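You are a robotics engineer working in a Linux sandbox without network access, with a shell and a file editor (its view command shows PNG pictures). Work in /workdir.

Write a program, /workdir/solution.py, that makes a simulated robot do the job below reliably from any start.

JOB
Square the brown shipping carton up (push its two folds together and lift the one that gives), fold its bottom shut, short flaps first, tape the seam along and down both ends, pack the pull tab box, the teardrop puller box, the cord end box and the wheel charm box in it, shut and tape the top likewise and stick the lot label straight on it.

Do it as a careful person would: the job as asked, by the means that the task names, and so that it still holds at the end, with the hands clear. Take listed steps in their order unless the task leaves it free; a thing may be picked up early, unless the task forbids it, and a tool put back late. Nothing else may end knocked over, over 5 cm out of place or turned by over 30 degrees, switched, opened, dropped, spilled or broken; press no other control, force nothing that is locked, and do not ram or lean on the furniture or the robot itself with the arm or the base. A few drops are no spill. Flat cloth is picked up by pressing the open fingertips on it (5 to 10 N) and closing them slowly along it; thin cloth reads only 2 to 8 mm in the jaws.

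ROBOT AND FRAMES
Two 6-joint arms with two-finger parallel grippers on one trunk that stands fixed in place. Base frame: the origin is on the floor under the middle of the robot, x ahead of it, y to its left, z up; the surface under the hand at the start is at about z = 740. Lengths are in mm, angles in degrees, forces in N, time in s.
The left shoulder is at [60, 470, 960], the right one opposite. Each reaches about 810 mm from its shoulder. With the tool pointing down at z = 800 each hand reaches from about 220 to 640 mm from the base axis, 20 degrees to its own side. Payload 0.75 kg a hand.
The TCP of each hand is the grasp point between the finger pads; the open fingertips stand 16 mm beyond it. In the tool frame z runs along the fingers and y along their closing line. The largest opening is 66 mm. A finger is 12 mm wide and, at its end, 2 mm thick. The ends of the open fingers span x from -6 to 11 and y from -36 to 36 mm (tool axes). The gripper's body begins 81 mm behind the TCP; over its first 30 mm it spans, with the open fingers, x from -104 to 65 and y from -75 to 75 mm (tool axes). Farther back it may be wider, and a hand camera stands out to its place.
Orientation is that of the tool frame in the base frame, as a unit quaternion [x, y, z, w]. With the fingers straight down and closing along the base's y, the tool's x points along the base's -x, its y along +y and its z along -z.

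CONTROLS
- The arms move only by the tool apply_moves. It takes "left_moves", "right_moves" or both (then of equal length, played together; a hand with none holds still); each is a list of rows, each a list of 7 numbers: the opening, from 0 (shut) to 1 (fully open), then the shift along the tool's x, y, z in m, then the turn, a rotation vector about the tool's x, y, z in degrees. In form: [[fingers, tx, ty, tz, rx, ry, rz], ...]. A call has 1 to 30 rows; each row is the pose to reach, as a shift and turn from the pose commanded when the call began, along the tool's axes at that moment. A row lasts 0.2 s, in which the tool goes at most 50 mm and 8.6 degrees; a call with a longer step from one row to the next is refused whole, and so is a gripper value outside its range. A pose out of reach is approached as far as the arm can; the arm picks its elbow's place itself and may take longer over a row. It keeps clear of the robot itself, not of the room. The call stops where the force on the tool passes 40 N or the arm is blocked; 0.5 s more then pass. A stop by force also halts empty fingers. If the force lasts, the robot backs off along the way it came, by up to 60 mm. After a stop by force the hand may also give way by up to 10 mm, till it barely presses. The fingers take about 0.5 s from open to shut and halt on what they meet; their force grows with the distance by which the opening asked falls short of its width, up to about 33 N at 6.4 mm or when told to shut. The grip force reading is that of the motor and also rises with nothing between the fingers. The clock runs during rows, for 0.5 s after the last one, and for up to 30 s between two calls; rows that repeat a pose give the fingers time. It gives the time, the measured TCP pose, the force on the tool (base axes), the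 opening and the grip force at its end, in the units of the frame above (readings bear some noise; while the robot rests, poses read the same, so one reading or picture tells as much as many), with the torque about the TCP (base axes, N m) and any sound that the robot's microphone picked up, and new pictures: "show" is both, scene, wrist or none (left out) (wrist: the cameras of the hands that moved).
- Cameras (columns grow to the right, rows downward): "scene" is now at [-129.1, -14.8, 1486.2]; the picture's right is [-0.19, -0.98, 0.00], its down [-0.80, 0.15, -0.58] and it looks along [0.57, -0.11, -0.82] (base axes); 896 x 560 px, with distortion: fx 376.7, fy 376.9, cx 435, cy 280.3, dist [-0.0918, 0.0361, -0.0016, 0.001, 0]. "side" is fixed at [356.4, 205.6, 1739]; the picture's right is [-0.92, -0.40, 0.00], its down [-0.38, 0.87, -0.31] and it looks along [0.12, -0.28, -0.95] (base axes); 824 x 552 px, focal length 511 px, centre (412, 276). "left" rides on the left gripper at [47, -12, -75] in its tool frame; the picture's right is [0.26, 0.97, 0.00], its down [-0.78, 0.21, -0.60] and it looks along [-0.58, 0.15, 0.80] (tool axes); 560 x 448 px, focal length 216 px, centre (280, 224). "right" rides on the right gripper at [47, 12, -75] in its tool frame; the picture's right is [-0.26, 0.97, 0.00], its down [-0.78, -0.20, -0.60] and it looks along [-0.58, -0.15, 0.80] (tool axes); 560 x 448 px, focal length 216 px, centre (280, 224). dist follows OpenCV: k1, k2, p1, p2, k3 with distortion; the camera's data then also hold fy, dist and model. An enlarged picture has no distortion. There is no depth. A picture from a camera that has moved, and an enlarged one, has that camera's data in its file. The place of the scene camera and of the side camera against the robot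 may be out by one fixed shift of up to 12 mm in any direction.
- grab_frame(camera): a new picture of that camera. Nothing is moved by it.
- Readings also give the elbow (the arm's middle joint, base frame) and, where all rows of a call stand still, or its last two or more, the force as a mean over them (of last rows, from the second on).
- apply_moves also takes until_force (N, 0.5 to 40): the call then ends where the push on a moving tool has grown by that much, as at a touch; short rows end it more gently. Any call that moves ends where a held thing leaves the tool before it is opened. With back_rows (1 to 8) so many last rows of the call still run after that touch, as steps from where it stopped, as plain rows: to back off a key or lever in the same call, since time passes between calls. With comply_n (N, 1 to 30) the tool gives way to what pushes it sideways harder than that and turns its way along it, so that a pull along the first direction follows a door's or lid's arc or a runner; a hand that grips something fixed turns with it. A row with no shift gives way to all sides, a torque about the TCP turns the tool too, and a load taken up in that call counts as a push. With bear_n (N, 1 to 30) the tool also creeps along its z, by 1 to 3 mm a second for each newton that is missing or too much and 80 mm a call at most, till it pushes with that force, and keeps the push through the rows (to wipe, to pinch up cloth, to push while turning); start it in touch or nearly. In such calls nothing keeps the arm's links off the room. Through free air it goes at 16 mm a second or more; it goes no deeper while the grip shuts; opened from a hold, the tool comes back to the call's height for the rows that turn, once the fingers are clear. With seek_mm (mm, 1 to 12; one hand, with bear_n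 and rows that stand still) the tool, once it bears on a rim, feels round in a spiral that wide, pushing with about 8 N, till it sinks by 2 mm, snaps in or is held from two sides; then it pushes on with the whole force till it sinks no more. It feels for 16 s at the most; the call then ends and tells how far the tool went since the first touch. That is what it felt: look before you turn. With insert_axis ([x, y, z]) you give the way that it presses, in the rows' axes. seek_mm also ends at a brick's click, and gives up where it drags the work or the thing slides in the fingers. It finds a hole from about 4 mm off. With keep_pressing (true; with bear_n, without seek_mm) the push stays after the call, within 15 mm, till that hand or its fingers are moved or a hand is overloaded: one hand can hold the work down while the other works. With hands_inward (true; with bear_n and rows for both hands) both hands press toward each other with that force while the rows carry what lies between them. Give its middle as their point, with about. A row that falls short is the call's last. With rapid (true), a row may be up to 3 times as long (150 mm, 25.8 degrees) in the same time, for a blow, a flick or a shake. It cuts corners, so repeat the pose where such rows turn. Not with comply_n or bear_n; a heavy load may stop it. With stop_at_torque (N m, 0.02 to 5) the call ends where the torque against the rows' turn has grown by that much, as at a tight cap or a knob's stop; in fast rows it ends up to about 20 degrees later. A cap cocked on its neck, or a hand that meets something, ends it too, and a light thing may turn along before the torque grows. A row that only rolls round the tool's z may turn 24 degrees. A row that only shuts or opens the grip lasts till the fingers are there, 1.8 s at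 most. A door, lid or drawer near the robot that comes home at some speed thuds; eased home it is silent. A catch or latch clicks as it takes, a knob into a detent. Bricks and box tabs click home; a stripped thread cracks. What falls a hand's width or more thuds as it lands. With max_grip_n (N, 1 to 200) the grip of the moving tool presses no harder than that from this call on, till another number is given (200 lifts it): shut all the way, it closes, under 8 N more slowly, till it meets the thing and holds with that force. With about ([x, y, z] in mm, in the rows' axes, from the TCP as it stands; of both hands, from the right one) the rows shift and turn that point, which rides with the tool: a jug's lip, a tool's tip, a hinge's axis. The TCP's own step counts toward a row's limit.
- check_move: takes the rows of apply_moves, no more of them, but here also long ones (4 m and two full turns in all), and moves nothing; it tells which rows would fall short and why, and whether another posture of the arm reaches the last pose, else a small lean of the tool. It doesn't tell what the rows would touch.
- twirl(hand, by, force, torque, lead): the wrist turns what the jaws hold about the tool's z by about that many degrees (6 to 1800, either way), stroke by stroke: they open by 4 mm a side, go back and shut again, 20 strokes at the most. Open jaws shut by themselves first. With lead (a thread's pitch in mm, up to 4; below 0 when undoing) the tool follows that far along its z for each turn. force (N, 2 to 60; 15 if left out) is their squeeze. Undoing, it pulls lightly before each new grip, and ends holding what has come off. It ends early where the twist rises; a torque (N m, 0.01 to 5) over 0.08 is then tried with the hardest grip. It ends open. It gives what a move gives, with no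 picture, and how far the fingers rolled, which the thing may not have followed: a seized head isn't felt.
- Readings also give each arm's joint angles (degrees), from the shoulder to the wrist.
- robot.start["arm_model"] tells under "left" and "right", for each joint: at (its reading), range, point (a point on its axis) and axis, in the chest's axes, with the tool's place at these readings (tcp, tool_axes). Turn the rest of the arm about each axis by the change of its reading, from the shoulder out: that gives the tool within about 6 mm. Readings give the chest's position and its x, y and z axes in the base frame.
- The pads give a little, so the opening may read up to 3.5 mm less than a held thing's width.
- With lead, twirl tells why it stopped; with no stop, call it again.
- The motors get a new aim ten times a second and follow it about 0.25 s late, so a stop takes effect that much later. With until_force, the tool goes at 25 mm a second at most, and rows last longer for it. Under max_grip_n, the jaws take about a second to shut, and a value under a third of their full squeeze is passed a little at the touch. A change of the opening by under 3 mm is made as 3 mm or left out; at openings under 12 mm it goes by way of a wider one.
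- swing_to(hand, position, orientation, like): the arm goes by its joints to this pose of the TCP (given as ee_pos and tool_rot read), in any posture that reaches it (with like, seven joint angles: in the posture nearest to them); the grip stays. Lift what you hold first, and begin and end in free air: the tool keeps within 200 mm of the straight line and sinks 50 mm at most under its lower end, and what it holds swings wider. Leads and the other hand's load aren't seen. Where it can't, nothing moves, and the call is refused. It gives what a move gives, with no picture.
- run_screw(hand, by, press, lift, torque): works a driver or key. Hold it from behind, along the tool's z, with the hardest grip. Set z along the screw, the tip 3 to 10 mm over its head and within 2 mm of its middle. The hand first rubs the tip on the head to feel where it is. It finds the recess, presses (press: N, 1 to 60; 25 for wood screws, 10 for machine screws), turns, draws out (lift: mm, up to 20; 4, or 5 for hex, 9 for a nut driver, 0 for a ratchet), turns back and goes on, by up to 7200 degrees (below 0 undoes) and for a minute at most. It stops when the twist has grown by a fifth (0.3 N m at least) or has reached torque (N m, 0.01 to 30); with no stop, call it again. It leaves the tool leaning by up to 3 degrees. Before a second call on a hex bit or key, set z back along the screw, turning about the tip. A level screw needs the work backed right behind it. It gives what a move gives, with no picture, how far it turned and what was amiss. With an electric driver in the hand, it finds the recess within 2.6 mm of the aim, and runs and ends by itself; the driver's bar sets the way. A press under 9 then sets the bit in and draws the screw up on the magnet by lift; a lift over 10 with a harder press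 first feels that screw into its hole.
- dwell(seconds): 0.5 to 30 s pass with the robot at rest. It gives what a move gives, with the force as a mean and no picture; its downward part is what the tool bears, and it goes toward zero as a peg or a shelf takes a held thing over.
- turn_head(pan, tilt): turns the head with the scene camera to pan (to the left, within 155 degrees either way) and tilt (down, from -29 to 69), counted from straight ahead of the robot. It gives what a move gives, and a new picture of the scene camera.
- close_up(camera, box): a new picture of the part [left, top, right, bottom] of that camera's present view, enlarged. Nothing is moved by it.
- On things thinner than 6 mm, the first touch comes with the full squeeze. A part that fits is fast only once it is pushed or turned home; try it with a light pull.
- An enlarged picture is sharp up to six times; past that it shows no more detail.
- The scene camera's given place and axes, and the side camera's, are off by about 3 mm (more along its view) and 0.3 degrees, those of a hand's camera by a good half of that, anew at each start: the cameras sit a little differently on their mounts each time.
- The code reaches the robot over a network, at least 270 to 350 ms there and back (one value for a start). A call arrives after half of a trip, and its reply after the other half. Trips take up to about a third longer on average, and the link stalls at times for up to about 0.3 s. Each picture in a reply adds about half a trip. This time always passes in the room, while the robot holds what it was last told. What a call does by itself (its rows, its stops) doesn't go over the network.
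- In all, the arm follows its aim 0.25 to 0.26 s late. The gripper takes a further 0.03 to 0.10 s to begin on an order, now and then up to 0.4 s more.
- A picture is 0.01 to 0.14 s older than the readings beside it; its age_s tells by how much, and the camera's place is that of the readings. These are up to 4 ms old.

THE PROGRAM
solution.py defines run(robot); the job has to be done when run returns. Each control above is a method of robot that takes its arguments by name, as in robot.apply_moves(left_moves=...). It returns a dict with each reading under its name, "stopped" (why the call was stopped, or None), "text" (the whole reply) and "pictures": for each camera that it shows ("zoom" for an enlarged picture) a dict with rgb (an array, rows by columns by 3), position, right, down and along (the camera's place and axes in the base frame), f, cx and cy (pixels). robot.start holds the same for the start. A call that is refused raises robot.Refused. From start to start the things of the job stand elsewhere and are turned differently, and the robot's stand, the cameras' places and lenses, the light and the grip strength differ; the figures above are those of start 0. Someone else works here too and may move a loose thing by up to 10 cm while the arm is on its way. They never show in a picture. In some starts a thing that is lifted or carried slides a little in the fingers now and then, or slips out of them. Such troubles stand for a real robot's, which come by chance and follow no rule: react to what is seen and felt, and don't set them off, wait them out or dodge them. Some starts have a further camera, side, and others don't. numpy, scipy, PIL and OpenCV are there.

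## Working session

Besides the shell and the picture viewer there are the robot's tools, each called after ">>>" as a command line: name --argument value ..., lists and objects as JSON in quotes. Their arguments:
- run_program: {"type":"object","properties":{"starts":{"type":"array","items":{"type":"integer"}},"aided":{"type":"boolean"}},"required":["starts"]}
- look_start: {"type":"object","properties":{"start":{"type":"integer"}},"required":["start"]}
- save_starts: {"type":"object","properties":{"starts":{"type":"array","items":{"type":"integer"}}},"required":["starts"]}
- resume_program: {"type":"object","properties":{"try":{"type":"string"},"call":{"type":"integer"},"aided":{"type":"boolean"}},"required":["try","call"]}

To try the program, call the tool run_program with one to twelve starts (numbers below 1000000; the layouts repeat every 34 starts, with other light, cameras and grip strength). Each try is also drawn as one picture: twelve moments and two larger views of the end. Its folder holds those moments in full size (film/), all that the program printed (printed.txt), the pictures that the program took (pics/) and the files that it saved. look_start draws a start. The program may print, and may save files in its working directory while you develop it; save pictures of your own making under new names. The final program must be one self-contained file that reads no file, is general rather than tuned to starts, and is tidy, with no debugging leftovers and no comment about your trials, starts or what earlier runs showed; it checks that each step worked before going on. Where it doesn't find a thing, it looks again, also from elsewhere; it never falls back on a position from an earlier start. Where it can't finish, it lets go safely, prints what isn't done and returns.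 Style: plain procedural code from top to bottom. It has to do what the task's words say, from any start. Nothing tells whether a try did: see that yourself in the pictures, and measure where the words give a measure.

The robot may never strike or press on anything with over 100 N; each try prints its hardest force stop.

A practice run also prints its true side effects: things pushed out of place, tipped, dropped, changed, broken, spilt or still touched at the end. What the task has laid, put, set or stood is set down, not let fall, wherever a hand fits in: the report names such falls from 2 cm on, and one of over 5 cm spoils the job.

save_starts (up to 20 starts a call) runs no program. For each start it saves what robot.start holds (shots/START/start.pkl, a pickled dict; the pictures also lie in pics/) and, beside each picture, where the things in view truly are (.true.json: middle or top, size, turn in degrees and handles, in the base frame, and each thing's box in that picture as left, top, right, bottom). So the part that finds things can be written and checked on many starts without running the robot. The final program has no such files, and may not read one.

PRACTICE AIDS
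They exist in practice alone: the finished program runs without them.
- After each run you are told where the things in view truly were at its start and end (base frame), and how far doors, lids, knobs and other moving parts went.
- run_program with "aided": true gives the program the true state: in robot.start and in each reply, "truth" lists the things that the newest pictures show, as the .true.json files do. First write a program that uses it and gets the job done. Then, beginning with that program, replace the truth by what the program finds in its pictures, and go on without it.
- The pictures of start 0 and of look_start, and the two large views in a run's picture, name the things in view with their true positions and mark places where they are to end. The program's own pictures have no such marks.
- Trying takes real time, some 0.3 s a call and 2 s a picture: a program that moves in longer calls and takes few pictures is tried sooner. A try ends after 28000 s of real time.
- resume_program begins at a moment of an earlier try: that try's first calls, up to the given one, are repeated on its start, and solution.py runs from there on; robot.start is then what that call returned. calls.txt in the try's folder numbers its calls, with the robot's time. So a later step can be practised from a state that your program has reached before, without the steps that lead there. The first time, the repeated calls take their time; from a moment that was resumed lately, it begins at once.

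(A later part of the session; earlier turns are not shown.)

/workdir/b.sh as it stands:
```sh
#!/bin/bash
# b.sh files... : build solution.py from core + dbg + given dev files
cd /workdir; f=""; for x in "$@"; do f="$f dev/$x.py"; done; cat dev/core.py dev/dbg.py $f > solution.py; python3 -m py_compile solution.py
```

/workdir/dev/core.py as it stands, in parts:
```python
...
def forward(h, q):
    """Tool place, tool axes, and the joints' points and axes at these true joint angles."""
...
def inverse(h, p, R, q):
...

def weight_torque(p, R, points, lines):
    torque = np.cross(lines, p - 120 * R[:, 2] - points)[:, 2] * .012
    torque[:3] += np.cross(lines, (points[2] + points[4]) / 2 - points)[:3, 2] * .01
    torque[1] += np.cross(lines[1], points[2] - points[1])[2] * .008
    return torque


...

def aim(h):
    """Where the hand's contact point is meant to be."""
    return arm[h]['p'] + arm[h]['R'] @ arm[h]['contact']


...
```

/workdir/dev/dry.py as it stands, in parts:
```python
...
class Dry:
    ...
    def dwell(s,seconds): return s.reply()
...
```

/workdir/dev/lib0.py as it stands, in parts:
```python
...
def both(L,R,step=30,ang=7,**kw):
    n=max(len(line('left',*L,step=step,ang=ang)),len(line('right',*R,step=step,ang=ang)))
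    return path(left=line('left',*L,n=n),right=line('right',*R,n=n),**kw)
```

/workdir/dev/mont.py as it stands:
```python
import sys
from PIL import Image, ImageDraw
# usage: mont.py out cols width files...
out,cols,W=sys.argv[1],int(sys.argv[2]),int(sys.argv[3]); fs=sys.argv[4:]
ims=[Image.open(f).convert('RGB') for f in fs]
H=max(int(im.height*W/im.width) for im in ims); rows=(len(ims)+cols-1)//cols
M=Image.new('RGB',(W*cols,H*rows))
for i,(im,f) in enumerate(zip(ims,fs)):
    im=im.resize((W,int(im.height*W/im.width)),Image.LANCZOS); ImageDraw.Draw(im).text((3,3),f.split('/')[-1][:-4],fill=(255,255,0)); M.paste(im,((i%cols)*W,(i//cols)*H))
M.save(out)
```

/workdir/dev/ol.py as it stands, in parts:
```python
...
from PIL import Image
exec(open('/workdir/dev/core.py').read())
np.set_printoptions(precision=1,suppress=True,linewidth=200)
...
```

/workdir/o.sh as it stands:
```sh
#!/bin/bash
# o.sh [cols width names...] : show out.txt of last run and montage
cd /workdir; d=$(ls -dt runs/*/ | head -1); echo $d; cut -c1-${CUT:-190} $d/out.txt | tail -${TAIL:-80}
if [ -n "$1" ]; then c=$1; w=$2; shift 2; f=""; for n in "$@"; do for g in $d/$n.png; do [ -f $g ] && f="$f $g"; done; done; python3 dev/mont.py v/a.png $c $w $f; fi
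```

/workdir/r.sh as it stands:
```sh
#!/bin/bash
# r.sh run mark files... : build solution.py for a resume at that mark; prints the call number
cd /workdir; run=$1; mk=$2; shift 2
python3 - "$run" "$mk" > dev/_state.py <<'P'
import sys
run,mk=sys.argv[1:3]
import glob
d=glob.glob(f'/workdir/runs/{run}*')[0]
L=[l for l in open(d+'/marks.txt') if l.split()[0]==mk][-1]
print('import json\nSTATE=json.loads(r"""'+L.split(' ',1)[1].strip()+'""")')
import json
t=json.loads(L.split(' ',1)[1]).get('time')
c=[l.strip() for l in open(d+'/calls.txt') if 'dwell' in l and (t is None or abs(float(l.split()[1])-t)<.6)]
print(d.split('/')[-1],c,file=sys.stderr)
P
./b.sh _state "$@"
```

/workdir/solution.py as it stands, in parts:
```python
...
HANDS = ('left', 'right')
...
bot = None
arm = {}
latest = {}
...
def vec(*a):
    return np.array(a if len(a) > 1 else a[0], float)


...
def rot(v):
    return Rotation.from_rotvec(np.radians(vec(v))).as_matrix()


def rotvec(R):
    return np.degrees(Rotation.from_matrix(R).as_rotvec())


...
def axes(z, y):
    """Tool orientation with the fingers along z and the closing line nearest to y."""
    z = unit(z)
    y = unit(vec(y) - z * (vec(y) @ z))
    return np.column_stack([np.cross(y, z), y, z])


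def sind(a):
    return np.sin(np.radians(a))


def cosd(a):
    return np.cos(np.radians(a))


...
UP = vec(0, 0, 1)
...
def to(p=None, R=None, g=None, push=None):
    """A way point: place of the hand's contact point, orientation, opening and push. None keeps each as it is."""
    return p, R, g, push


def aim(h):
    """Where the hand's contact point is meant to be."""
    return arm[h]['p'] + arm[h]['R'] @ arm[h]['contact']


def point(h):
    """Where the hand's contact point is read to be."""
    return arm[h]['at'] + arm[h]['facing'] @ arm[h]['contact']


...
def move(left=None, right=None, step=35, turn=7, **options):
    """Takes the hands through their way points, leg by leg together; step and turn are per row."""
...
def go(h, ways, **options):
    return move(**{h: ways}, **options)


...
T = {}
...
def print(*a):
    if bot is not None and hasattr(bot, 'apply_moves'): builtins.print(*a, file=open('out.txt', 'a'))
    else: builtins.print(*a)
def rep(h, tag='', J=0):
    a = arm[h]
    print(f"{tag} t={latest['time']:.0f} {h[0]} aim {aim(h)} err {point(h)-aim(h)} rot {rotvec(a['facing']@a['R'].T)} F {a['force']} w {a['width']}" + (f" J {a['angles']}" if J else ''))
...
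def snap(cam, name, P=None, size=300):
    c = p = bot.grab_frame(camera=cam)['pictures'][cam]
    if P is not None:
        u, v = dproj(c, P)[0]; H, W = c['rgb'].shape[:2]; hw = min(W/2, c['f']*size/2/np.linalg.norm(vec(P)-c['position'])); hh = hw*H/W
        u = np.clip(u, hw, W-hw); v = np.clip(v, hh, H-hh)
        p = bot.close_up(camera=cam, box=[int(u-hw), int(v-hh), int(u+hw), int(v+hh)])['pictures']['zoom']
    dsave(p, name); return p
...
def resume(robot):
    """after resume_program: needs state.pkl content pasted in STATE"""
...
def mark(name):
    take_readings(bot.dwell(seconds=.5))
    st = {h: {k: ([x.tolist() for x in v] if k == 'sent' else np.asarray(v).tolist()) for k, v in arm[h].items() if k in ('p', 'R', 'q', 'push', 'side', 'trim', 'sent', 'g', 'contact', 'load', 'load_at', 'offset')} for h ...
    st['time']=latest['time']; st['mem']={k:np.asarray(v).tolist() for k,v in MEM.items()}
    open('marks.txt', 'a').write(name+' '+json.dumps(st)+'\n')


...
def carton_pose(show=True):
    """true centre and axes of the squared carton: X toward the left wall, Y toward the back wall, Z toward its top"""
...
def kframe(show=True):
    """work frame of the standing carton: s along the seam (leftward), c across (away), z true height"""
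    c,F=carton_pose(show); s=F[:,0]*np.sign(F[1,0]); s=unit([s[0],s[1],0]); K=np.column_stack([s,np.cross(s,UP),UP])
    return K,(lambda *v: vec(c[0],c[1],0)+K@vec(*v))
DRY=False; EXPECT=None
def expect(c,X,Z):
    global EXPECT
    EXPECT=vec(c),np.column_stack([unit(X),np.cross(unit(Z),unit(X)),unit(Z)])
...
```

View /workdir/v/a.png

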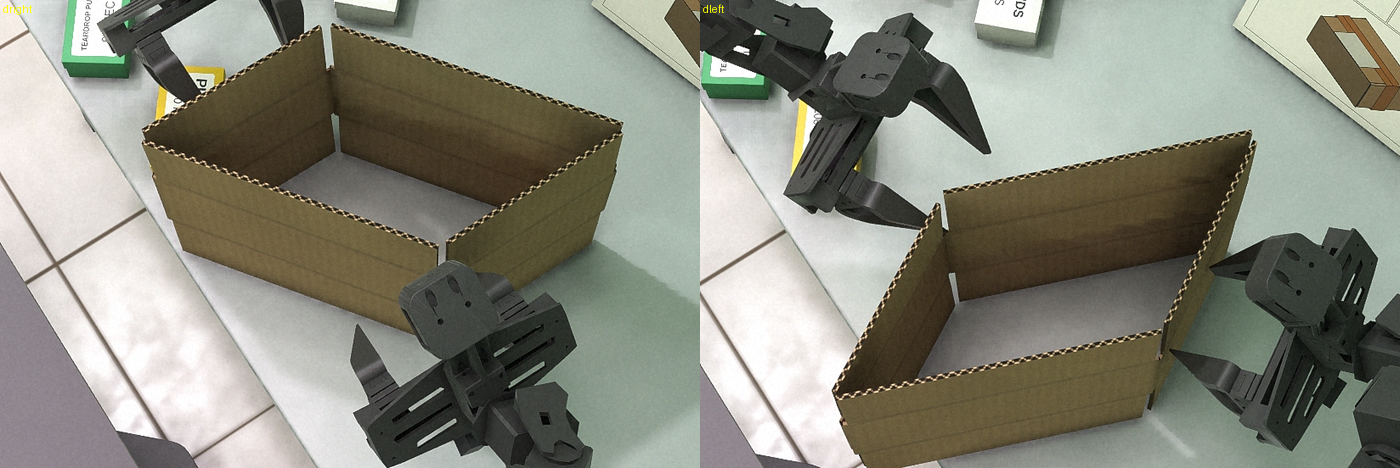

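```bash
cd /workdir
cat > dev/e17.py <<'E'
S={'left':1,'right':-1}
def run(robot):
    resume(robot); expect([386,-48,861],[0,1,0],-UP)
    K,W=kframe(); s,cx=K[:,0],K[:,1]; a=arm['right']; a['contact']=vec(2.5,0,6)
    R0=axes(cx*sind(25)-UP*cosd(25),s); H=W(-111,-10,903)
    def pose(f,r=67,back=0): Q=rot(-np.cross(s,UP)*f); return H+Q@(UP*r-back*R0[:,2]),Q@R0
    go('right',[to(*pose(0,67,50),.4),to(*pose(0))],step=20); rep('right')
    go('right',[to(g=0),to(),to(),to()]); carton_pose()
    for f in (5,10,15,20,30,40):
        go('right',[to(*pose(f)),to()],turn=3); rep('right',f); print('  M',np.round(vec(latest['right_torque'])+np.cross(a['at']-H,a['force'])/1000,2).tolist(),np.round(rotvec(a['facing']@a['R'].T),2).tolist()); carton_pose()
    snap('side','d0',W(0,0,900),500)
    go('right',[to(*pose(30)),to(g=.35),to(),to(*pose(25,67,45))]); carton_pose()
    mark('crease')
    for h in HANDS: arm[h]['contact']=vec(2.5,0,16)
    def lean(h,l): return axes(-S[h]*s*sind(l)-UP*cosd(l),S[h]*cx)
    def arc(h,f,r,off=0): return W(S[h]*(111-r*sind(f)+(7+off)*cosd(f)),0,903+r*cosd(f)+(7+off)*sind(f))
    for h,o,f0 in (('right','left',20),('left','right',0)):
        K,W=kframe(); s,cx=K[:,0],K[:,1]
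        move(**{o:[to(arc(o,0,-5,60)+[0,0,70],lean(o,55),1),to(arc(o,0,-5,0))],h:[to(arc(h,0,62,50)+[0,0,50],lean(h,55),1),to(arc(h,f0,62,8))]})
        for f in (10,20,30,45,60,90):
            if f<=f0: continue
            go(h,[to(arc(h,g,62-g/6)) for g in (f-15,f) if g>f0]+[to()],step=8); f0=f; print(f,'lag',(K.T@(point(h)-aim(h))),(K.T@(point(o)-aim(o))),'F',K.T@arm[h]['force'],K.T@arm[o]['force']); c,F=carton_pose()
            if not DRY and abs(T['C left wall' if 'C left wall' in T else 'C right wall']['now']-90)>20: snap('side','d'+h,W(0,0,900),500); return
        snap('side','d'+h,W(0,0,900),500)
        move(**{h:[to(arc(h,70,50,20)),to(arc(h,30,60,40))],o:[to(),to(aim(o)+40*S[o]*s)]}); carton_pose()
    mark('shorts')
    K,W=kframe(); s,cx=K[:,0],K[:,1]; RV=axes(-UP,s)
    for depth,gap in ((15,66),(25,66),(25,45),(25,32),(25,22),(25,14)):
        go('right',[to(W(-110,0,1010),RV,1),to(W(-90,0,980)),to(W(-90,0,905-depth))],step=12)
        go('right',[to(W(-116+gap/2,0,905-depth),g=gap/66),to(),to()],step=5); rep('right',(depth,gap)); carton_pose()
        go('right',[to(W(-90,0,905-depth),g=1),to(),to(W(-90,0,980))],step=12); K,W=kframe(); s,cx=K[:,0],K[:,1]
    bot.dwell(seconds=15); carton_pose()
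    mark('one')
E
./r.sh 038 stood e17; python3 dev/dry.py
```

```text
dry done038_start29 ['80 160.4 s dwell']
```

>>> resume_program --try "038_start29" --call 80 --aided true

```text
start 29: the program ran to its end; ended at 314 s after 125 calls; force stops 0; side effects: none; picture: runs/039_start29/film.png
truly, at the start (base frame, mm): pull tab box middle [355.0, 142.0, 757.0], turned -127.0 degrees; brown shipping carton inside top [474.0, -34.0, 818.0], turned -92.0 degrees; teardrop puller box middle [342.0, 263.0, 757.0], turned 54.0 degrees; cord end box middle [557.0, 146.0, 757.0], turned -133.0 degrees; wheel charm box middle [495.0, 263.0, 757.0], turned 129.0 degrees; lot label middle [654.0, 215.0, 815.0], turned -90.0 degrees; brown shipping carton left bottom flap middle [435.0, 2.0, 748.0], turned to 0.0 degrees (shut 90.0, open 0.0); brown shipping carton front bottom flap middle [430.0, -33.0, 742.0], turned to 0.0 degrees (shut 90.0, open 0.0); brown shipping carton back bottom flap middle [425.0, -182.0, 751.0], turned to 0.0 degrees (shut 90.0, open 0.0); brown shipping carton right bottom flap middle [428.0, -218.0, 744.0], turned to -0.0 degrees (shut 90.0, open 0.0); brown shipping carton left wall middle [515.0, 0.0, 748.0], turned to 2.0 degrees (shut 90.0, open 0.0); brown shipping carton back wall middle [509.0, -185.0, 751.0], turned to 178.0 degrees (shut 90.0, open 0.0); brown shipping carton left top flap middle [595.0, -3.0, 748.0], turned to 0.0 degrees (shut 90.0, open 0.0); label feeder middle [680.0, 215.0, 777.0], turned -90.0 degrees; brown shipping carton front top flap middle [597.0, -38.0, 742.0], turned to 0.0 degrees (shut 90.0, open 0.0)
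truly, at the end (base frame, mm): brown shipping carton middle [293.0, -93.0, 861.0], turned -84.0 degrees; pull tab box middle [355.0, 142.0, 757.0], turned -127.0 degrees; brown shipping carton inside top [369.0, -85.0, 901.0], turned -84.0 degrees; teardrop puller box middle [342.0, 263.0, 757.0], turned 54.0 degrees; cord end box middle [561.0, 175.0, 757.0], turned -135.0 degrees; wheel charm box middle [495.0, 263.0, 757.0], turned 129.0 degrees; lot label middle [654.0, 215.0, 815.0], turned -90.0 degrees; brown shipping carton right bottom flap middle [380.0, -162.0, 895.0], turned to 103.1 degrees (shut 90.0, open 0.0); brown shipping carton left bottom flap middle [360.0, -5.0, 929.0], turned to 46.7 degrees (shut 90.0, open 0.0); brown shipping carton back bottom flap middle [447.0, -83.0, 945.0], turned to -1.4 degrees (shut 90.0, open 0.0); brown shipping carton front bottom flap middle [292.0, -94.0, 945.0], turned to -1.4 degrees (shut 90.0, open 0.0); brown shipping carton right wall middle [382.0, -200.0, 861.0], turned to 87.4 degrees (shut 90.0, open 0.0); brown shipping carton left wall middle [358.0, 23.0, 861.0], turned to 87.4 degrees (shut 90.0, open 0.0); brown shipping carton back wall middle [447.0, -83.0, 861.0], turned to 92.6 degrees (shut 90.0, open 0.0); brown shipping carton right top flap middle [382.0, -200.0, 782.0], turned to -0.0 degrees (shut 90.0, open 0.0); brown shipping carton left top flap middle [358.0, 22.0, 782.0], turned to 1.1 degrees (shut 90.0, open 0.0)
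truly, parts that move: brown shipping carton left bottom flap turns from 90 (shut) to 0 (open) degrees: 0 at the start, -1.2 to 87.1 on the way, 46.7 at the end; brown shipping carton front bottom flap turns from 90 (shut) to 0 (open) degrees: 0 at the start, -1.5 to 0 on the way, -1.4 at the end; brown shipping carton back bottom flap turns from 90 (shut) to 0 (open) degrees: 0 at the start, -2.5 to 1.5 on the way, -1.4 at the end; brown shipping carton right bottom flap turns from 90 (shut) to 0 (open) degrees: -0 at the start, -0.5 to 155.3 on the way, 103.1 at the end; brown shipping carton left wall turns from 90 (shut) to 0 (open) degrees: 2 at the start, 2 to 90.3 on the way, 87.4 at the end; brown shipping carton back wall turns from 90 (shut) to 0 (open) degrees: 178 at the start, 89.7 to 178 on the way, 92.6 at the end; brown shipping carton left top flap turns from 90 (shut) to 0 (open) degrees: 0 at the start, 0 to 1.3 on the way, 1.1 at the end; brown shipping carton front top flap turns from 90 (shut) to 0 (open) degrees: 0 at the start, 0 to 1.5 on the way, 1.5 at the end
```

```bash
cd /workdir && CUT=150 TAIL=90 ./o.sh 3 466 d0 dright dleft | sed 's/Z \[[^]]*\] n[0-9]* //'
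```

```text
runs/039_start29/
   carton [386.6 -48.  861.2] X [0.02, 1.0, 0.0] e1.9 bw=93 lw=87 rw=87
 t=165 r aim [ 374.5 -158.8  970. ] err [1.3 0.1 0.7] rot [ 0.  -0.1 -0.1] F [0.7 1.3 4.9] w 26.0
   carton [385.6 -48.  861.3] X [0.01, 1.0, -0.0] e2.1 bw=92 rw=88
5 t=170 r aim [ 374.6 -152.9  969.7] err [1.1 0.6 1.6] rot [ 0.3 -0.1 -0.7] F [ -5.6 -10.6  -2.9] w 2.5
  M [1.17, -0.47, 0.13] [0.29, -0.08, -0.73]
   carton [385.2 -47.1 862. ] X [0.01, 1.0, -0.01] e1.9 bw=92 rbf=4 rw=88
10 t=172 r aim [ 374.7 -147.2  969. ] err [ 1.2 -0.   1.5] rot [ 0.4 -0.4 -0.6] F [ -6.1 -11.2  -1.9] w 2.5
  M [1.28, -0.36, 0.15] [0.39, -0.45, -0.59]
   carton [385.2 -47.  862.1] X [0.01, 1.0, -0.0] e1.7 bw=92 rbf=9 rw=88
15 t=174 r aim [ 374.8 -141.4  967.7] err [ 2.  -0.5  1.9] rot [ 0.5 -0.2 -0.6] F [ -4.2 -10.6  -2.2] w 2.5
  M [1.22, -0.26, 0.18] [0.52, -0.21, -0.58]
   carton [385.5 -46.5 861.9] X [0.01, 1.0, -0.01] e1.5 bw=92 rbf=13 rw=88
20 t=176 r aim [ 374.9 -135.9  966. ] err [1.5 0.  2.9] rot [ 0.5 -0.3 -0.6] F [ -5.3 -12.8  -1.6] w 2.5
  M [1.4, -0.39, 0.28] [0.47, -0.28, -0.55]
   carton [385.  -45.8 862.1] X [0.0, 1.0, -0.01] e1.5 bw=92 lw=88 rbf=18 rw=88
30 t=179 r aim [ 375.1 -125.3  961. ] err [ 2.8 -0.2  2. ] rot [ 0.4 -0.2 -0.4] F [ -5.7 -12.1   0.2] w 2.5
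  M [1.3, -0.32, 0.37] [0.38, -0.22, -0.42]
   carton [385.4 -45.8 861.2] X [0.0, 1.0, -0.0] e1.5 bw=92 lw=88 rbf=28 rw=88
40 t=182 r aim [ 375.3 -115.7  954.3] err [ 1.3 -0.4  3.1] rot [ 0.8 -0.4 -0.3] F [ -5.6 -13.6   0.8] w 2.5
  M [1.36, -0.2, 0.39] [0.79, -0.39, -0.29]
   carton [383.9 -45.9 861.6] X [0.01, 1.0, 0.0] e1.3 bw=92 lw=88 rbf=38 rw=88
   carton [383.3 -41.9 861.2] X [0.01, 1.0, -0.0] e1.1 bw=92 lw=88 rbf=18 rw=88
   carton [383.3 -41.9 861.2] X [0.01, 1.0, -0.0] e1.1 bw=92 lw=88 rbf=18 rw=88
30 lag [-1.2  3.8  1.1] [-1.3  1.7 -0.1] F [-7.4 -7.2  1.8] [ 6.5 -7.9  2.2]
   carton [383.8 -43.  861.2] X [-0.01, 1.0, 0.0] e1.4 bw=92 lw=88 rbf=26 rw=88
45 lag [-2.   5.   4.9] [-0.6  2.9 -0.2] F [-6.6 -6.2  3.9] [ 5.7 -6.2  2.6]
   carton [383.9 -42.7 861.2] X [-0.01, 1.0, 0.0] e1.6 bw=92 lw=88 rbf=37 rw=88
60 lag [0.5 5.3 5.9] [-0.6  3.5  0. ] F [-6.  -6.6  5.5] [ 6.  -5.5  2.6]
   carton [384.3 -42.5 861.2] X [-0.01, 1.0, 0.0] e1.9 bw=92 lw=88 rbf=54 rw=88
90 lag [0.7 1.8 4.5] [-1.1  3.5  0.1] F [0.1 3.1 8.1] [ 4.2 -4.9  2.5]
   carton [382.3 -43.  861.2] X [-0.01, 1.0, 0.0] e1.6 bw=92 lw=88 rbf=88 rw=88
   carton [382.5 -43.  861.2] X [-0.02, 1.0, 0.0] e1.9 bw=92 lw=88 rbf=48 rw=88
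   carton [382.5 -43.  861.2] X [-0.02, 1.0, 0.0] e1.9 bw=92 lw=88 rbf=48 rw=88
10 lag [ 2.9  2.3 -0.9] [1.1 1.2 2. ] F [ 9.8 -7.4  0.4] [-3.6 -7.3  2.4]
   carton [380.6 -44.5 861.6] X [-0.06, 1.0, 0.0] e1.7 bw=92 lbf=6 lw=88 rbf=48 rw=88
20 lag [4.6 6.9 1.6] [-0.6  2.8  2.1] F [11.3 -8.8  0.7] [-5.  -5.8  1.9]
   carton [379.6 -46.2 862.9] X [-0.07, 1.0, 0.01] e2.3 bw=93 lbf=12 lw=87 rbf=48 rw=87
30 lag [5.7 8.1 1.6] [-1.8  4.2  1.8] F [10.2 -6.5  2.9] [-5.3 -5.   1.8]
   carton [378.8 -47.7 861.2] X [-0.07, 1.0, 0.0] e2.8 bw=94 lbf=20 lw=86 rbf=48 rw=86
45 lag [6.5 8.8 3.2] [-1.7  4.5  1.8] F [11.5 -7.5  3.4] [-5.8 -3.8  2.1]
   carton [378.8 -47.7 861.2] X [-0.07, 1.0, 0.0] e2.8 bw=94 lbf=33 lw=86 rbf=48 rw=86
60 lag [3.6 8.9 5.8] [-1.8  5.   1.9] F [12.6 -7.3  5.3] [-5.1 -3.1  2.1]
   carton [378.8 -47.7 861.2] X [-0.07, 1.0, 0.0] e2.8 bw=94 lbf=50 lw=86 rbf=48 rw=86
90 lag [-2.2  1.2  7. ] [-1.3  4.7  1.8] F [-1.4  1.9  8.1] [-3.7 -3.   1.8]
   carton [375.1 -47.3 861.3] X [-0.06, 1.0, -0.0] e1.9 bw=93 lbf=87 lw=87 rbf=48 rw=87
   carton [375.8 -46.5 861.2] X [-0.05, 1.0, 0.0] e1.9 bw=93 lbf=47 lw=87 rbf=48 rw=87
   carton [375.8 -46.5 861.2] X [-0.05, 1.0, 0.0] e1.9 bw=93 lbf=47 lw=87 rbf=48 rw=87
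(15, 66) t=238 r aim [ 380.2 -129.4  890. ] err [ 8.4 -2.9 16.8] rot [ 0.5 -1.7 -0.4] F [ -8.6 -13.8  18.2] w 65.9
   carton [383.7 -62.7 861. ] X [-0.05, 1.0, -0.0] e1.9 btf=7 bw=93 lbf=47 lw=87 rbf=92 rw=87
   carton [377.1 -62.5 861.2] X [-0.05, 1.0, 0.0] e2.5 bw=93 lbf=47 lw=87 rbf=53 rw=87
(25, 66) t=248 r aim [ 381.3 -145.4  880. ] err [ 2.3 -0.4  2.4] rot [ 0.2 -0.5  0.1] F [-8.2 -8.9  0.7] w 65.9
   carton [377.4 -63.3 861.1] X [-0.04, 1.0, -0.0] e2.0 bw=93 lbf=47 lw=87 rbf=112 rw=87
   carton [375.3 -70.3 861.2] X [-0.05, 1.0, -0.0] e2.0 bw=93 lbf=47 lw=87 rbf=63 rw=87
(25, 45) t=258 r aim [ 379.7 -163.7  880. ] err [-0.2  1.6  2.1] rot [ 0.3 -0.3  0.3] F [ 7.6  9.7 -1.6] w 45.4
   carton [373.8 -72.7 861.1] X [-0.06, 1.0, -0.0] e2.0 bw=92 lbf=47 lw=88 rbf=120 rw=88
   carton [373.3 -75.5 861.2] X [-0.07, 1.0, 0.0] e1.9 bw=92 lbf=47 lw=88 rbf=68 rw=88
(25, 32) t=269 r aim [ 379.9 -175.3  880. ] err [-0.3 -0.3  1.6] rot [-0.2 -0.2  0.4] F [ 9.9 10.2 -0.3] w 32.7
   carton [370.  -80.5 861.5] X [-0.09, 1.0, -0.01] e1.8 bw=92 lbf=47 lw=88 rbf=130 rw=88
   carton [370.1 -80.5 861.2] X [-0.09, 1.0, -0.0] e1.7 bw=93 lbf=47 lw=87 rbf=74 rw=87
(25, 22) t=280 r aim [ 379.1 -185.1  880. ] err [-0.4  2.3  1.8] rot [ 0.3 -0.4  0.4] F [8.1 9.7 0. ] w 23.0
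   carton [369.  -82.8 861.2] X [-0.09, 1.0, -0.0] e2.2 bw=93 lbf=47 lw=87 rbf=141 rw=87
   carton [369.3 -84.  861.2] X [-0.09, 1.0, 0.0] e1.7 bw=93 lbf=47 lw=87 rbf=81 rw=87
(25, 14) t=291 r aim [ 379.6 -192.5  880. ] err [0.9 0.8 0. ] rot [ 0.1 -0.1  0.3] F [10.3 10.1  0.4] w 15.0
   carton [369.6 -87.4 861.4] X [-0.1, 1.0, -0.0] e2.3 bw=93 lbf=47 lw=87 rbf=155 rw=87
   carton [369.8 -88.3 861.2] X [-0.1, 1.0, -0.0] e1.9 bw=93 lbf=47 lw=87 rbf=103 rw=87
   carton [369.8 -88.3 861.2] X [-0.1, 1.0, -0.0] e1.9 bw=93 lbf=47 lw=87 rbf=103 rw=87
```

```bash
cd /workdir
cat > dev/e18.py <<'E'
S={'left':1,'right':-1}
def run(robot):
    resume(robot); expect([370,-88,861],[-.1,1,0],-UP)
    K,W=kframe(); s,cx=K[:,0],K[:,1]
    # bring the carton back to the middle by its far flap
    a=arm['right']; a['contact']=vec(2.5,0,6); R0=axes(s*sind(40)-UP*cosd(40),-cx); g=W(0,76.5,972)
    move([to(),to([360,230,1000])],[to(aim('right')+[0,-30,40]),to(g-50*R0[:,2],R0,.5),to(g)]); go('right',[to(g=0),to(),to(),to()])
    go('right',[to(g+[0,0,8]),to([385+76.5,-35,980],axes([0,sind(40),-cosd(40)],[-1,0,0])),to([385+76.5,-35,971])],step=15)
    go('right',[to(g=.5),to(),to(aim('right')-50*a['R'][:,2]),to([380,-260,1040])]); expect([385,-35,861],[0,1,0],-UP)
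    K,W=kframe(); s,cx=K[:,0],K[:,1]; RV=axes(cx*sind(15)-UP*cosd(15),s); arm['left']['contact']=vec(2.5,0,16)
    go('left',[to(W(140,15,1000),RV,.75),to(W(97,15,965)),to(W(95,15,880))],step=15)
    go('left',[to(W(116-16,15,880),g=32/66),to(),to()],step=5); carton_pose()
    go('left',[to(W(95,15,880),g=.75),to(),to(W(95,15,970)),to(W(180,0,1000))],step=15); K,W=kframe(); s,cx=K[:,0],K[:,1]
    mark('shorts')
    for h,side in (('left',-1),('right',1)):
        K,W=kframe(); s,cx=K[:,0],K[:,1]
        arm[h]['contact']=vec(2.5,0,6); R0=axes(-S[h]*s*sind(55)-UP*cosd(55),S[h]*cx); H=W(S[h]*88,side*75.5,907)
        def pose(f,r=63,back=0): Q=rot(np.cross(UP,-side*cx)*f); return H+Q@(UP*r-back*R0[:,2]),Q@R0
        go(h,[to(*pose(0,63,55),.4),to(*pose(0))],step=20); go(h,[to(g=0),to(),to(),to()])
        for f in (8,16,25,40,55,70):
            go(h,[to(*pose(f-7)),to(*pose(f)),to()],turn=3); rep(h,f); carton_pose()
        snap('side','d'+h,W(0,0,900),500)
        go(h,[to(*pose(55)),to(*pose(42)),to(g=.3),to(),to(*pose(40,63,50)),to(aim(h)+S[h]*s*90+[0,0,40],R0)]); carton_pose()
    mark('longs')
    K,W=kframe(); s,cx=K[:,0],K[:,1]; arm['left']['contact']=vec(2.5,0,16); RH=axes(-s*sind(45)-UP*cosd(45),cx)
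    go('left',[to(W(150,0,1000),RH,1),to(W(85,0,975)),to(W(85,0,913)),to()],step=12); rep('left'); carton_pose(); snap('side','dh',W(0,0,900),500)
    mark('shut')
E
./r.sh 039 one e18; python3 dev/dry.py
```

```text
L [21] r [ 420. -123.  955.] [  34.    9.  121.  105.   32. -175.] j5 margin 0
L [21] r [ 409. -123.  943.] [  37.   12.  129.  135.   38. -175.] miss 141 j5 margin 0
L [21] r [ 401. -123.  929.] [  40.   17.  133.  152.   52. -175.] miss 239 j5 margin 0
L [23] r [ 401. -213.  969.] [  16.    8.  113.   60.   62. -112.] miss 211 j5 margin 0
dry done039_start29 ['205 313.5 s dwell']
```

```bash
cd /workdir && sed -i "s/R0=axes(-S\[h\]\*s\*sind(55)-UP\*cosd(55),S\[h\]\*cx); H=/R0=axes(-S[h]*s*sind(55)-UP*cosd(55),cx); H=/" dev/e18.py && ./r.sh 039 one e18; python3 dev/dry.py
```

```text
L [19] r [ 460. -123.  970.] [  25.   22.   92.   60.   57. -175.] miss 372 j5 margin 0
L [19] r [ 460. -123.  970.] [  25.   22.   92.   60.   57. -175.] miss 372 j5 margin 0
L [21] r [ 452. -123.  969.] [  27.   18.   98.   62.   51. -175.] miss 406 j5 margin 0
L [21] r [ 443. -123.  968.] [  28.   15.  104.   68.   45. -175.] miss 446 j5 margin 0
L [21] r [ 434. -123.  964.] [  30.   12.  110.   77.   39. -175.] miss 503 j5 margin 0
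L [21] r [ 420. -123.  955.] [ 33.  11. 120. 104.  33.   5.] miss 616 j5 margin 0 jump 105
dry done039_start29 ['205 313.5 s dwell']
```

```bash
cd /workdir && python3 - <<'E'
s=open('dev/core.py').read()
s=s.replace('''def weight_torque(''','''def posture(h, p, R):
    """Joint angles for a tool pose, with the wrist bent the usual way."""
    wrist = p - 200 * R[:, 2] - arm[h]['points'][1]
    waist = np.degrees(np.arctan2(wrist[1], wrist[0])) * arm[h]['axes'][0][2]
    found = [inverse(h, p, R, vec(waist, 15, 90, forearm, 60, roll)) for forearm in (0, -100, 100) for roll in (0, -120, 120)]
    return min(found, key=lambda f: max(f[1], .5) + 5 * (f[0][4] < 0))[0]


def weight_torque(''')
s=s.replace('''def aim(h):''','''def via(h, p, R, g=None):
    """Way points for a straight line on which the hand turns as its joints like best."""
    a = arm[h]
    start, turn = aim(h), posture(h, vec(p) - R @ a['contact'], R) - a['q']
    parts = int(max(np.abs(turn).max() / 15, np.linalg.norm(p - start) / 45)) + 1
    return [to(start + (p - start) * f, forward(h, a['q'] + turn * f)[1], g) for f in np.arange(1, parts) / parts] + [to(p, R, g)]


def aim(h):''')
open('dev/core.py','w').write(s)
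s=open('dev/e18.py').read()
s=s.replace("go(h,[to(*pose(0,63,55),.4),to(*pose(0))],step=20)","go(h,via(h,*pose(0,63,110),.4)); go(h,[to(*pose(0,63,55)),to(*pose(0))],step=20)")
open('dev/e18.py','w').write(s)
E
./r.sh 039 one e18; python3 dev/dry.py
```

```text
dry done039_start29 ['205 313.5 s dwell']
```

>>> resume_program --try "039_start29" --call 205 --aided true

```text
start 29: the program ran to its end; ended at 420 s after 82 calls; force stops 0; side effects: lot carton back bottom is still touched; picture: runs/040_start29/film.png
truly, at the start (base frame, mm): pull tab box middle [355.0, 142.0, 757.0], turned -127.0 degrees; brown shipping carton inside top [474.0, -34.0, 818.0], turned -92.0 degrees; teardrop puller box middle [342.0, 263.0, 757.0], turned 54.0 degrees; cord end box middle [557.0, 146.0, 757.0], turned -133.0 degrees; wheel charm box middle [495.0, 263.0, 757.0], turned 129.0 degrees; lot label middle [654.0, 215.0, 815.0], turned -90.0 degrees; brown shipping carton left bottom flap middle [435.0, 2.0, 748.0], turned to 0.0 degrees (shut 90.0, open 0.0); brown shipping carton front bottom flap middle [430.0, -33.0, 742.0], turned to 0.0 degrees (shut 90.0, open 0.0); brown shipping carton back bottom flap middle [425.0, -182.0, 751.0], turned to 0.0 degrees (shut 90.0, open 0.0); brown shipping carton right bottom flap middle [428.0, -218.0, 744.0], turned to -0.0 degrees (shut 90.0, open 0.0); brown shipping carton left wall middle [515.0, 0.0, 748.0], turned to 2.0 degrees (shut 90.0, open 0.0); brown shipping carton back wall middle [509.0, -185.0, 751.0], turned to 178.0 degrees (shut 90.0, open 0.0); brown shipping carton left top flap middle [595.0, -3.0, 748.0], turned to 0.0 degrees (shut 90.0, open 0.0); label feeder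 middle [680.0, 215.0, 777.0], turned -90.0 degrees; brown shipping carton front top flap middle [597.0, -38.0, 742.0], turned to 0.0 degrees (shut 90.0, open 0.0)
truly, at the end (base frame, mm): brown shipping carton middle [280.0, -21.0, 857.0], turned -91.0 degrees; pull tab box middle [355.0, 143.0, 757.0], turned -127.0 degrees; brown shipping carton inside top [355.0, -22.0, 899.0], turned -91.0 degrees; teardrop puller box middle [342.0, 263.0, 757.0], turned 54.0 degrees; cord end box middle [561.0, 175.0, 757.0], turned -135.0 degrees; wheel charm box middle [495.0, 263.0, 757.0], turned 129.0 degrees; lot label middle [654.0, 215.0, 815.0], turned -90.0 degrees; brown shipping carton left bottom flap middle [356.0, 50.0, 903.0], turned to 86.5 degrees (shut 90.0, open 0.0); brown shipping carton left wall middle [358.0, 88.0, 859.0], turned to 89.0 degrees (shut 90.0, open 0.0); brown shipping carton back bottom flap middle [402.0, -25.0, 930.0], turned to 51.6 degrees (shut 90.0, open 0.0); brown shipping carton back wall middle [433.0, -25.0, 861.0], turned to 91.0 degrees (shut 90.0, open 0.0); brown shipping carton front bottom flap middle [299.0, -22.0, 935.0], turned to 34.1 degrees (shut 90.0, open 0.0); brown shipping carton right bottom flap middle [355.0, -97.0, 902.0], turned to 88.9 degrees (shut 90.0, open 0.0); brown shipping carton right wall middle [356.0, -135.0, 859.0], turned to 89.0 degrees (shut 90.0, open 0.0); brown shipping carton left top flap middle [360.0, 88.0, 779.0], turned to 1.3 degrees (shut 90.0, open 0.0); brown shipping carton right top flap middle [357.0, -135.0, 779.0], turned to 0.3 degrees (shut 90.0, open 0.0)
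truly, parts that move: brown shipping carton left bottom flap turns from 90 (shut) to 0 (open) degrees: 0 at the start, -1.1 to 133.3 on the way, 86.5 at the end; brown shipping carton front bottom flap turns from 90 (shut) to 0 (open) degrees: 0 at the start, -1.5 to 66 on the way, 34.1 at the end; brown shipping carton back bottom flap turns from 90 (shut) to 0 (open) degrees: 0 at the start, -1.5 to 69.2 on the way, 51.6 at the end; brown shipping carton right bottom flap turns from 90 (shut) to 0 (open) degrees: -0 at the start, -0.5 to 155.3 on the way, 88.9 at the end; brown shipping carton left wall turns from 90 (shut) to 0 (open) degrees: 2 at the start, 2 to 92.6 on the way, 89 at the end; brown shipping carton back wall turns from 90 (shut) to 0 (open) degrees: 178 at the start, 87.4 to 178 on the way, 91 at the end; brown shipping carton left top flap turns from 90 (shut) to 0 (open) degrees: 0 at the start, 0 to 1.7 on the way, 1.3 at the end; brown shipping carton front top flap turns from 90 (shut) to 0 (open) degrees: 0 at the start, 0 to 1.5 on the way, 1 at the end
```

```bash
cd /workdir && CUT=150 TAIL=90 ./o.sh 3 466 dleft dright dh | sed 's/Z \[[^]]*\] n[0-9]* //'
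```

```text
runs/040_start29/
   carton [369.8 -88.3 861.2] X [-0.1, 1.0, -0.0] e1.9 bw=93 lbf=47 lw=87 rbf=103 rw=87
   carton [382.6 -36.2 861.2] X [0.0, 1.0, 0.0] e1.7 bw=93 lbf=47 lw=87 rbf=94 rw=87
   carton [382.3 -35.7 861.3] X [0.01, 1.0, 0.0] e1.9 bw=92 lbf=133 lw=88 rbf=89
   carton [381.4 -31.5 861.2] X [-0.01, 1.0, 0.0] e1.6 bw=93 lbf=73 lw=87 rbf=89 rw=87
   carton [381.4 -31.5 861.2] X [-0.01, 1.0, 0.0] e1.6 bw=93 lbf=73 lw=87 rbf=89 rw=87
8 t=352 l aim [314.1  56.  969.4] err [-1.  -0.9  1.4] rot [-0.2 -1.  -0.7] F [-8.7  5.6 -0.5] w 2.5
   carton [383.1 -30.9 862.8] X [0.01, 1.0, -0.0] e0.8 bw=91 fbf=6 lbf=73 lw=89 rbf=89 rw=89
16 t=355 l aim [322.7  56.1 967.6] err [-1.6 -2.2  3.7] rot [-0.7 -1.7 -1.4] F [-9.   5.5  1.8] w 2.5
   carton [382.7 -31.4 863.9] X [0.01, 1.0, -0.01] e0.9 bw=89 fbf=12 lbf=73 lw=91 rbf=89 rw=91
25 t=357 l aim [331.9  56.2 964.1] err [-2.1 -4.1  5.3] rot [-1.2 -2.3 -1.5] F [-9.1  4.7  3.8] w 2.7
   carton [384.  -32.2 865.5] X [0.01, 1.0, -0.02] e2.2 bw=88 fbf=19 lbf=74 lw=92 rbf=89 rw=92
40 t=360 l aim [345.8  56.3 955.3] err [ 1.6 -3.2 13.8] rot [-2.8 -4.1 -1.5] F [-8.2  5.1 10.2] w 6.1
   carton [395.9 -31.5 865. ] X [0.02, 1.0, -0.02] e2.2 bw=87 fbf=22 lbf=75 lw=93 rbf=89 rw=93
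55 t=364 l aim [356.9  56.3 943.1] err [ 1.  -6.  21.4] rot [-4.5 -5.2 -1.4] F [-9.7  6.  15.4] w 11.6
   carton [400.3 -32.1 860.2] X [0.07, 1.0, 0.0] e1.9 bw=87 fbf=25 lbf=78 lw=93 rbf=89 rw=93
70 t=367 l aim [364.5  56.4 928.5] err [ 3.  -3.5  8.5] rot [-1.9 -1.6 -0.3] F [-2.5  0.4  5.4] w 2.5
   carton [379.1 -28.  862.4] X [0.11, 0.99, -0.0] e1.7 btf=8 bw=88 fbf=66 lbf=87 lw=92 rbf=89
   carton [375.4 -27.1 861.2] X [0.12, 0.99, 0.0] e1.5 bw=89 fbf=34 lbf=83 lw=91 rbf=89 rw=91
   carton [375.4 -27.1 861.2] X [0.12, 0.99, 0.0] e1.5 bw=89 fbf=34 lbf=83 lw=91 rbf=89 rw=91
8 t=389 r aim [ 430.7 -122.7  969.4] err [ 1.3 -2.   2.7] rot [ 0.2  0.4 -0.7] F [11.6  5.4 -0.8] w 2.5
   carton [374.5 -28.7 862.2] X [0.13, 0.99, 0.01] e1.2 bbf=7 bw=89 fbf=34 lbf=83 lw=91 rbf=89 rw=91
16 t=392 r aim [ 422.2 -121.7  967.6] err [ 1.6 -2.2  3.9] rot [ 0.8  0.6 -1. ] F [10.6  4.7  0.1] w 2.5
   carton [372.4 -28.3 863. ] X [0.12, 0.99, 0.01] e1.1 bbf=13 bw=89 fbf=32 lbf=83 lw=91 rbf=89 rw=91
25 t=394 r aim [ 413.  -120.5  964.1] err [ 2.1 -2.3  5.1] rot [ 0.9  1.  -1. ] F [10.5  3.7  0.1] w 2.7
   carton [371.9 -28.  862.7] X [0.11, 0.99, 0.0] e0.7 bbf=21 bw=90 fbf=29 lbf=83 lw=90 rbf=89 rw=90
40 t=397 r aim [ 399.3 -118.8  955.3] err [ 1.6 -1.7  4.8] rot [ 1.   0.9 -1. ] F [5.7 3.3 0.1] w 2.7
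   carton [371.3 -26.  862.2] X [0.12, 0.99, 0.0] e0.6 bbf=36 bw=90 fbf=28 lbf=85 lw=90 rbf=89 rw=90
55 t=400 r aim [ 388.2 -117.4  943.1] err [ 1.5 -0.5  2.1] rot [ 0.9  0.2 -0.6] F [2.4 0.3 7.2] w 2.5
   carton [372.3 -25.  861.5] X [0.11, 0.99, 0.0] e0.6 bbf=53 btf=6 bw=90 fbf=28 lbf=87 lw=90 rbf=89 rw=90
   !! limit right [ 380.7 -122.9  933.8] [ 45.   12.9 136.2 172.6  45.4 -65.5]
70 t=403 r aim [ 380.7 -116.5  928.5] err [ 0.6 -0.5  2.3] rot [ 0.6  0.2 -0.5] F [1.5 2.1 6.1] w 2.5
   carton [372.2 -25.  861.2] X [0.12, 0.99, -0.0] e0.6 bbf=69 btf=6 bw=90 fbf=28 lbf=88 lw=90 rbf=89 rw=90
   !! limit right [ 381.2 -122.9  934. ] [ 44.9  12.8 136.1 172.3  45.  -65. ]
   carton [372.  -24.  861.2] X [0.11, 0.99, -0.0] e0.6 bbf=36 bw=90 fbf=28 lbf=86 ltf=2 lw=90 rbf=89 rw=90
   carton [372.  -24.  861.2] X [0.11, 0.99, -0.0] e0.6 bbf=36 bw=90 fbf=28 lbf=86 ltf=2 lw=90 rbf=89 rw=90
 t=416 l aim [381.1  60.5 913. ] err [ 7.6 -1.7 10.7] rot [-1.5 -1.8  0. ] F [ 4.1 -1.3 12.1] w 65.9
   carton [356.4 -23.2 859.2] X [0.02, 1.0, 0.0] e0.9 bbf=52 btf=6 bw=91 fbf=34 lbf=86 lw=89 rbf=89 rw=89
```

View /workdir/v/a.png

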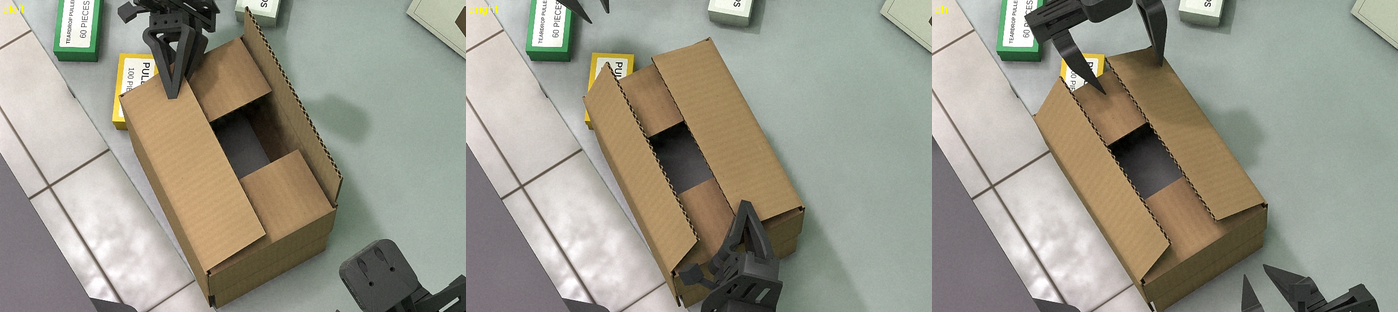

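```bash
cd /workdir
cat > dev/e19.py <<'E'
def run(robot):
    resume(robot); expect([381,-31,861],[0,1,0],-UP)
    K,W=kframe(); s,cx=K[:,0],K[:,1]; a=arm['right']; arm['left']['contact']=vec(2.5,0,16); RH=axes(-s*sind(55)-UP*cosd(55),cx)
    go('left',via('left',W(130,35,1010),RH,0)); go('left',[to(W(75,35,950)),to(W(75,35,903))],step=15); carton_pose()
    for side,top in ((-1,78),(1,72)):
        K,W=kframe(); s,cx=K[:,0],K[:,1]
        a['contact']=vec(2.5,0,6); R0=axes(s*sind(62)-UP*cosd(62),side*cx); H=W(-92,side*75.5,907)
        def pose(f,r=63,back=0): Q=rot(np.cross(UP,-side*cx)*f); return H+Q@(UP*r-back*R0[:,2]),Q@R0
        go('right',via('right',*pose(0,63,110),.4)); go('right',[to(*pose(0,63,55)),to(*pose(0))],step=20); go('right',[to(g=0),to(),to(),to()])
        go('right',[to(*pose(f)) for f in range(8,49,8)],turn=4); rep('right',48); carton_pose()
        if side<0: go('left',[to(W(110,35,935)),to(W(170,0,990))])
        go('right',[to(*pose(f)) for f in np.linspace(56,top,4)]+[to()],turn=4); rep('right',top,J=1); carton_pose()
        if side<0: go('right',[to(*pose(60)),to(*pose(45)),to(g=.3),to(),to(*pose(43,63,50)),to(aim('right')-s*90+[0,0,40],R0)]); carton_pose()
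    K,W=kframe(); s,cx=K[:,0],K[:,1]; RH=axes(-s*sind(45)-UP*cosd(45),cx)
    go('left',[to(W(110,-20,1000),RH,1),to(W(70,-20,975)),to(W(70,-12,950)),to(W(70,-3,932)),to()],step=10); rep('left'); carton_pose()
    go('right',[to(g=.12),to(),to(aim('right')-s*45),to(aim('right')-s*110+[0,0,40])],step=12); carton_pose()
    go('left',[to(W(70,0,913)),to()],step=5); rep('left'); carton_pose(); snap('side','dh',W(0,0,900),500)
    mark('shut')
E
./r.sh 040 shorts e19; python3 dev/dry.py
```

```text
dry done040_start29 ['221 340.8 s dwell']
```

>>> resume_program --try "040_start29" --call 221 --aided true

```text
start 29: the program ran to its end; ended at 406 s after 46 calls; force stops 0; side effects: lot carton back bottom is still touched; lot carton front bottom is still touched; picture: runs/041_start29/film.png
truly, at the start (base frame, mm): pull tab box middle [355.0, 142.0, 757.0], turned -127.0 degrees; brown shipping carton inside top [474.0, -34.0, 818.0], turned -92.0 degrees; teardrop puller box middle [342.0, 263.0, 757.0], turned 54.0 degrees; cord end box middle [557.0, 146.0, 757.0], turned -133.0 degrees; wheel charm box middle [495.0, 263.0, 757.0], turned 129.0 degrees; lot label middle [654.0, 215.0, 815.0], turned -90.0 degrees; brown shipping carton left bottom flap middle [435.0, 2.0, 748.0], turned to 0.0 degrees (shut 90.0, open 0.0); brown shipping carton front bottom flap middle [430.0, -33.0, 742.0], turned to 0.0 degrees (shut 90.0, open 0.0); brown shipping carton back bottom flap middle [425.0, -182.0, 751.0], turned to 0.0 degrees (shut 90.0, open 0.0); brown shipping carton right bottom flap middle [428.0, -218.0, 744.0], turned to -0.0 degrees (shut 90.0, open 0.0); brown shipping carton left wall middle [515.0, 0.0, 748.0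], turned to 2.0 degrees (shut 90.0, open 0.0); brown shipping carton back wall middle [509.0, -185.0, 751.0], turned to 178.0 degrees (shut 90.0, open 0.0); brown shipping carton left top flap middle [595.0, -3.0, 748.0], turned to 0.0 degrees (shut 90.0, open 0.0); label feeder middle [680.0, 215.0, 777.0], turned -90.0 degrees; brown shipping carton front top flap middle [597.0, -38.0, 742.0], turned to 0.0 degrees (shut 90.0, open 0.0)
truly, at the end (base frame, mm): brown shipping carton middle [306.0, -34.0, 861.0], turned -93.0 degrees; pull tab box middle [355.0, 142.0, 757.0], turned -127.0 degrees; brown shipping carton inside top [383.0, -39.0, 901.0], turned -93.0 degrees; teardrop puller box middle [342.0, 263.0, 757.0], turned 54.0 degrees; cord end box middle [561.0, 175.0, 757.0], turned -135.0 degrees; wheel charm box middle [495.0, 263.0, 757.0], turned 129.0 degrees; lot label middle [654.0, 215.0, 815.0], turned -90.0 degrees; brown shipping carton left bottom flap middle [386.0, 31.0, 904.0], turned to 89.3 degrees (shut 90.0, open 0.0); brown shipping carton left wall middle [390.0, 69.0, 861.0], turned to 87.4 degrees (shut 90.0, open 0.0); brown shipping carton front bottom flap middle [343.0, -37.0, 918.0], turned to 73.7 degrees (shut 90.0, open 0.0); brown shipping carton back bottom flap middle [422.0, -48.0, 916.0], turned to 76.9 degrees (shut 90.0, open 0.0); brown shipping carton right wall middle [376.0, -154.0, 861.0], turned to 87.4 degrees (shut 90.0, open 0.0); brown shipping carton back wall middle [459.0, -50.0, 861.0], turned to 92.6 degrees (shut 90.0, open 0.0); brown shipping carton right bottom flap middle [380.0, -116.0, 904.0], turned to 89.4 degrees (shut 90.0, open 0.0); brown shipping carton left top flap middle [390.0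, 69.0, 781.0], turned to 1.1 degrees (shut 90.0, open 0.0); brown shipping carton front top flap middle [306.0, -35.0, 778.0], turned to -0.0 degrees (shut 90.0, open 0.0)
truly, parts that move: brown shipping carton left bottom flap turns from 90 (shut) to 0 (open) degrees: 0 at the start, 0 to 133.3 on the way, 89.3 at the end; brown shipping carton front bottom flap turns from 90 (shut) to 0 (open) degrees: 0 at the start, -1.4 to 76.9 on the way, 73.7 at the end; brown shipping carton back bottom flap turns from 90 (shut) to 0 (open) degrees: 0 at the start, -1.4 to 76.9 on the way, 76.9 at the end; brown shipping carton right bottom flap turns from 90 (shut) to 0 (open) degrees: -0 at the start, -0 to 103.1 on the way, 89.4 at the end; brown shipping carton left wall turns from 90 (shut) to 0 (open) degrees: 2 at the start, 2 to 88.9 on the way, 87.4 at the end; brown shipping carton back wall turns from 90 (shut) to 0 (open) degrees: 178 at the start, 91.1 to 178 on the way, 92.6 at the end; brown shipping carton left top flap turns from 90 (shut) to 0 (open) degrees: 0 at the start, 0 to 1.1 on the way, 1.1 at the end; brown shipping carton front top flap turns from 90 (shut) to 0 (open) degrees: 0 at the start, 0 to 1.2 on the way, -0 at the end
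```

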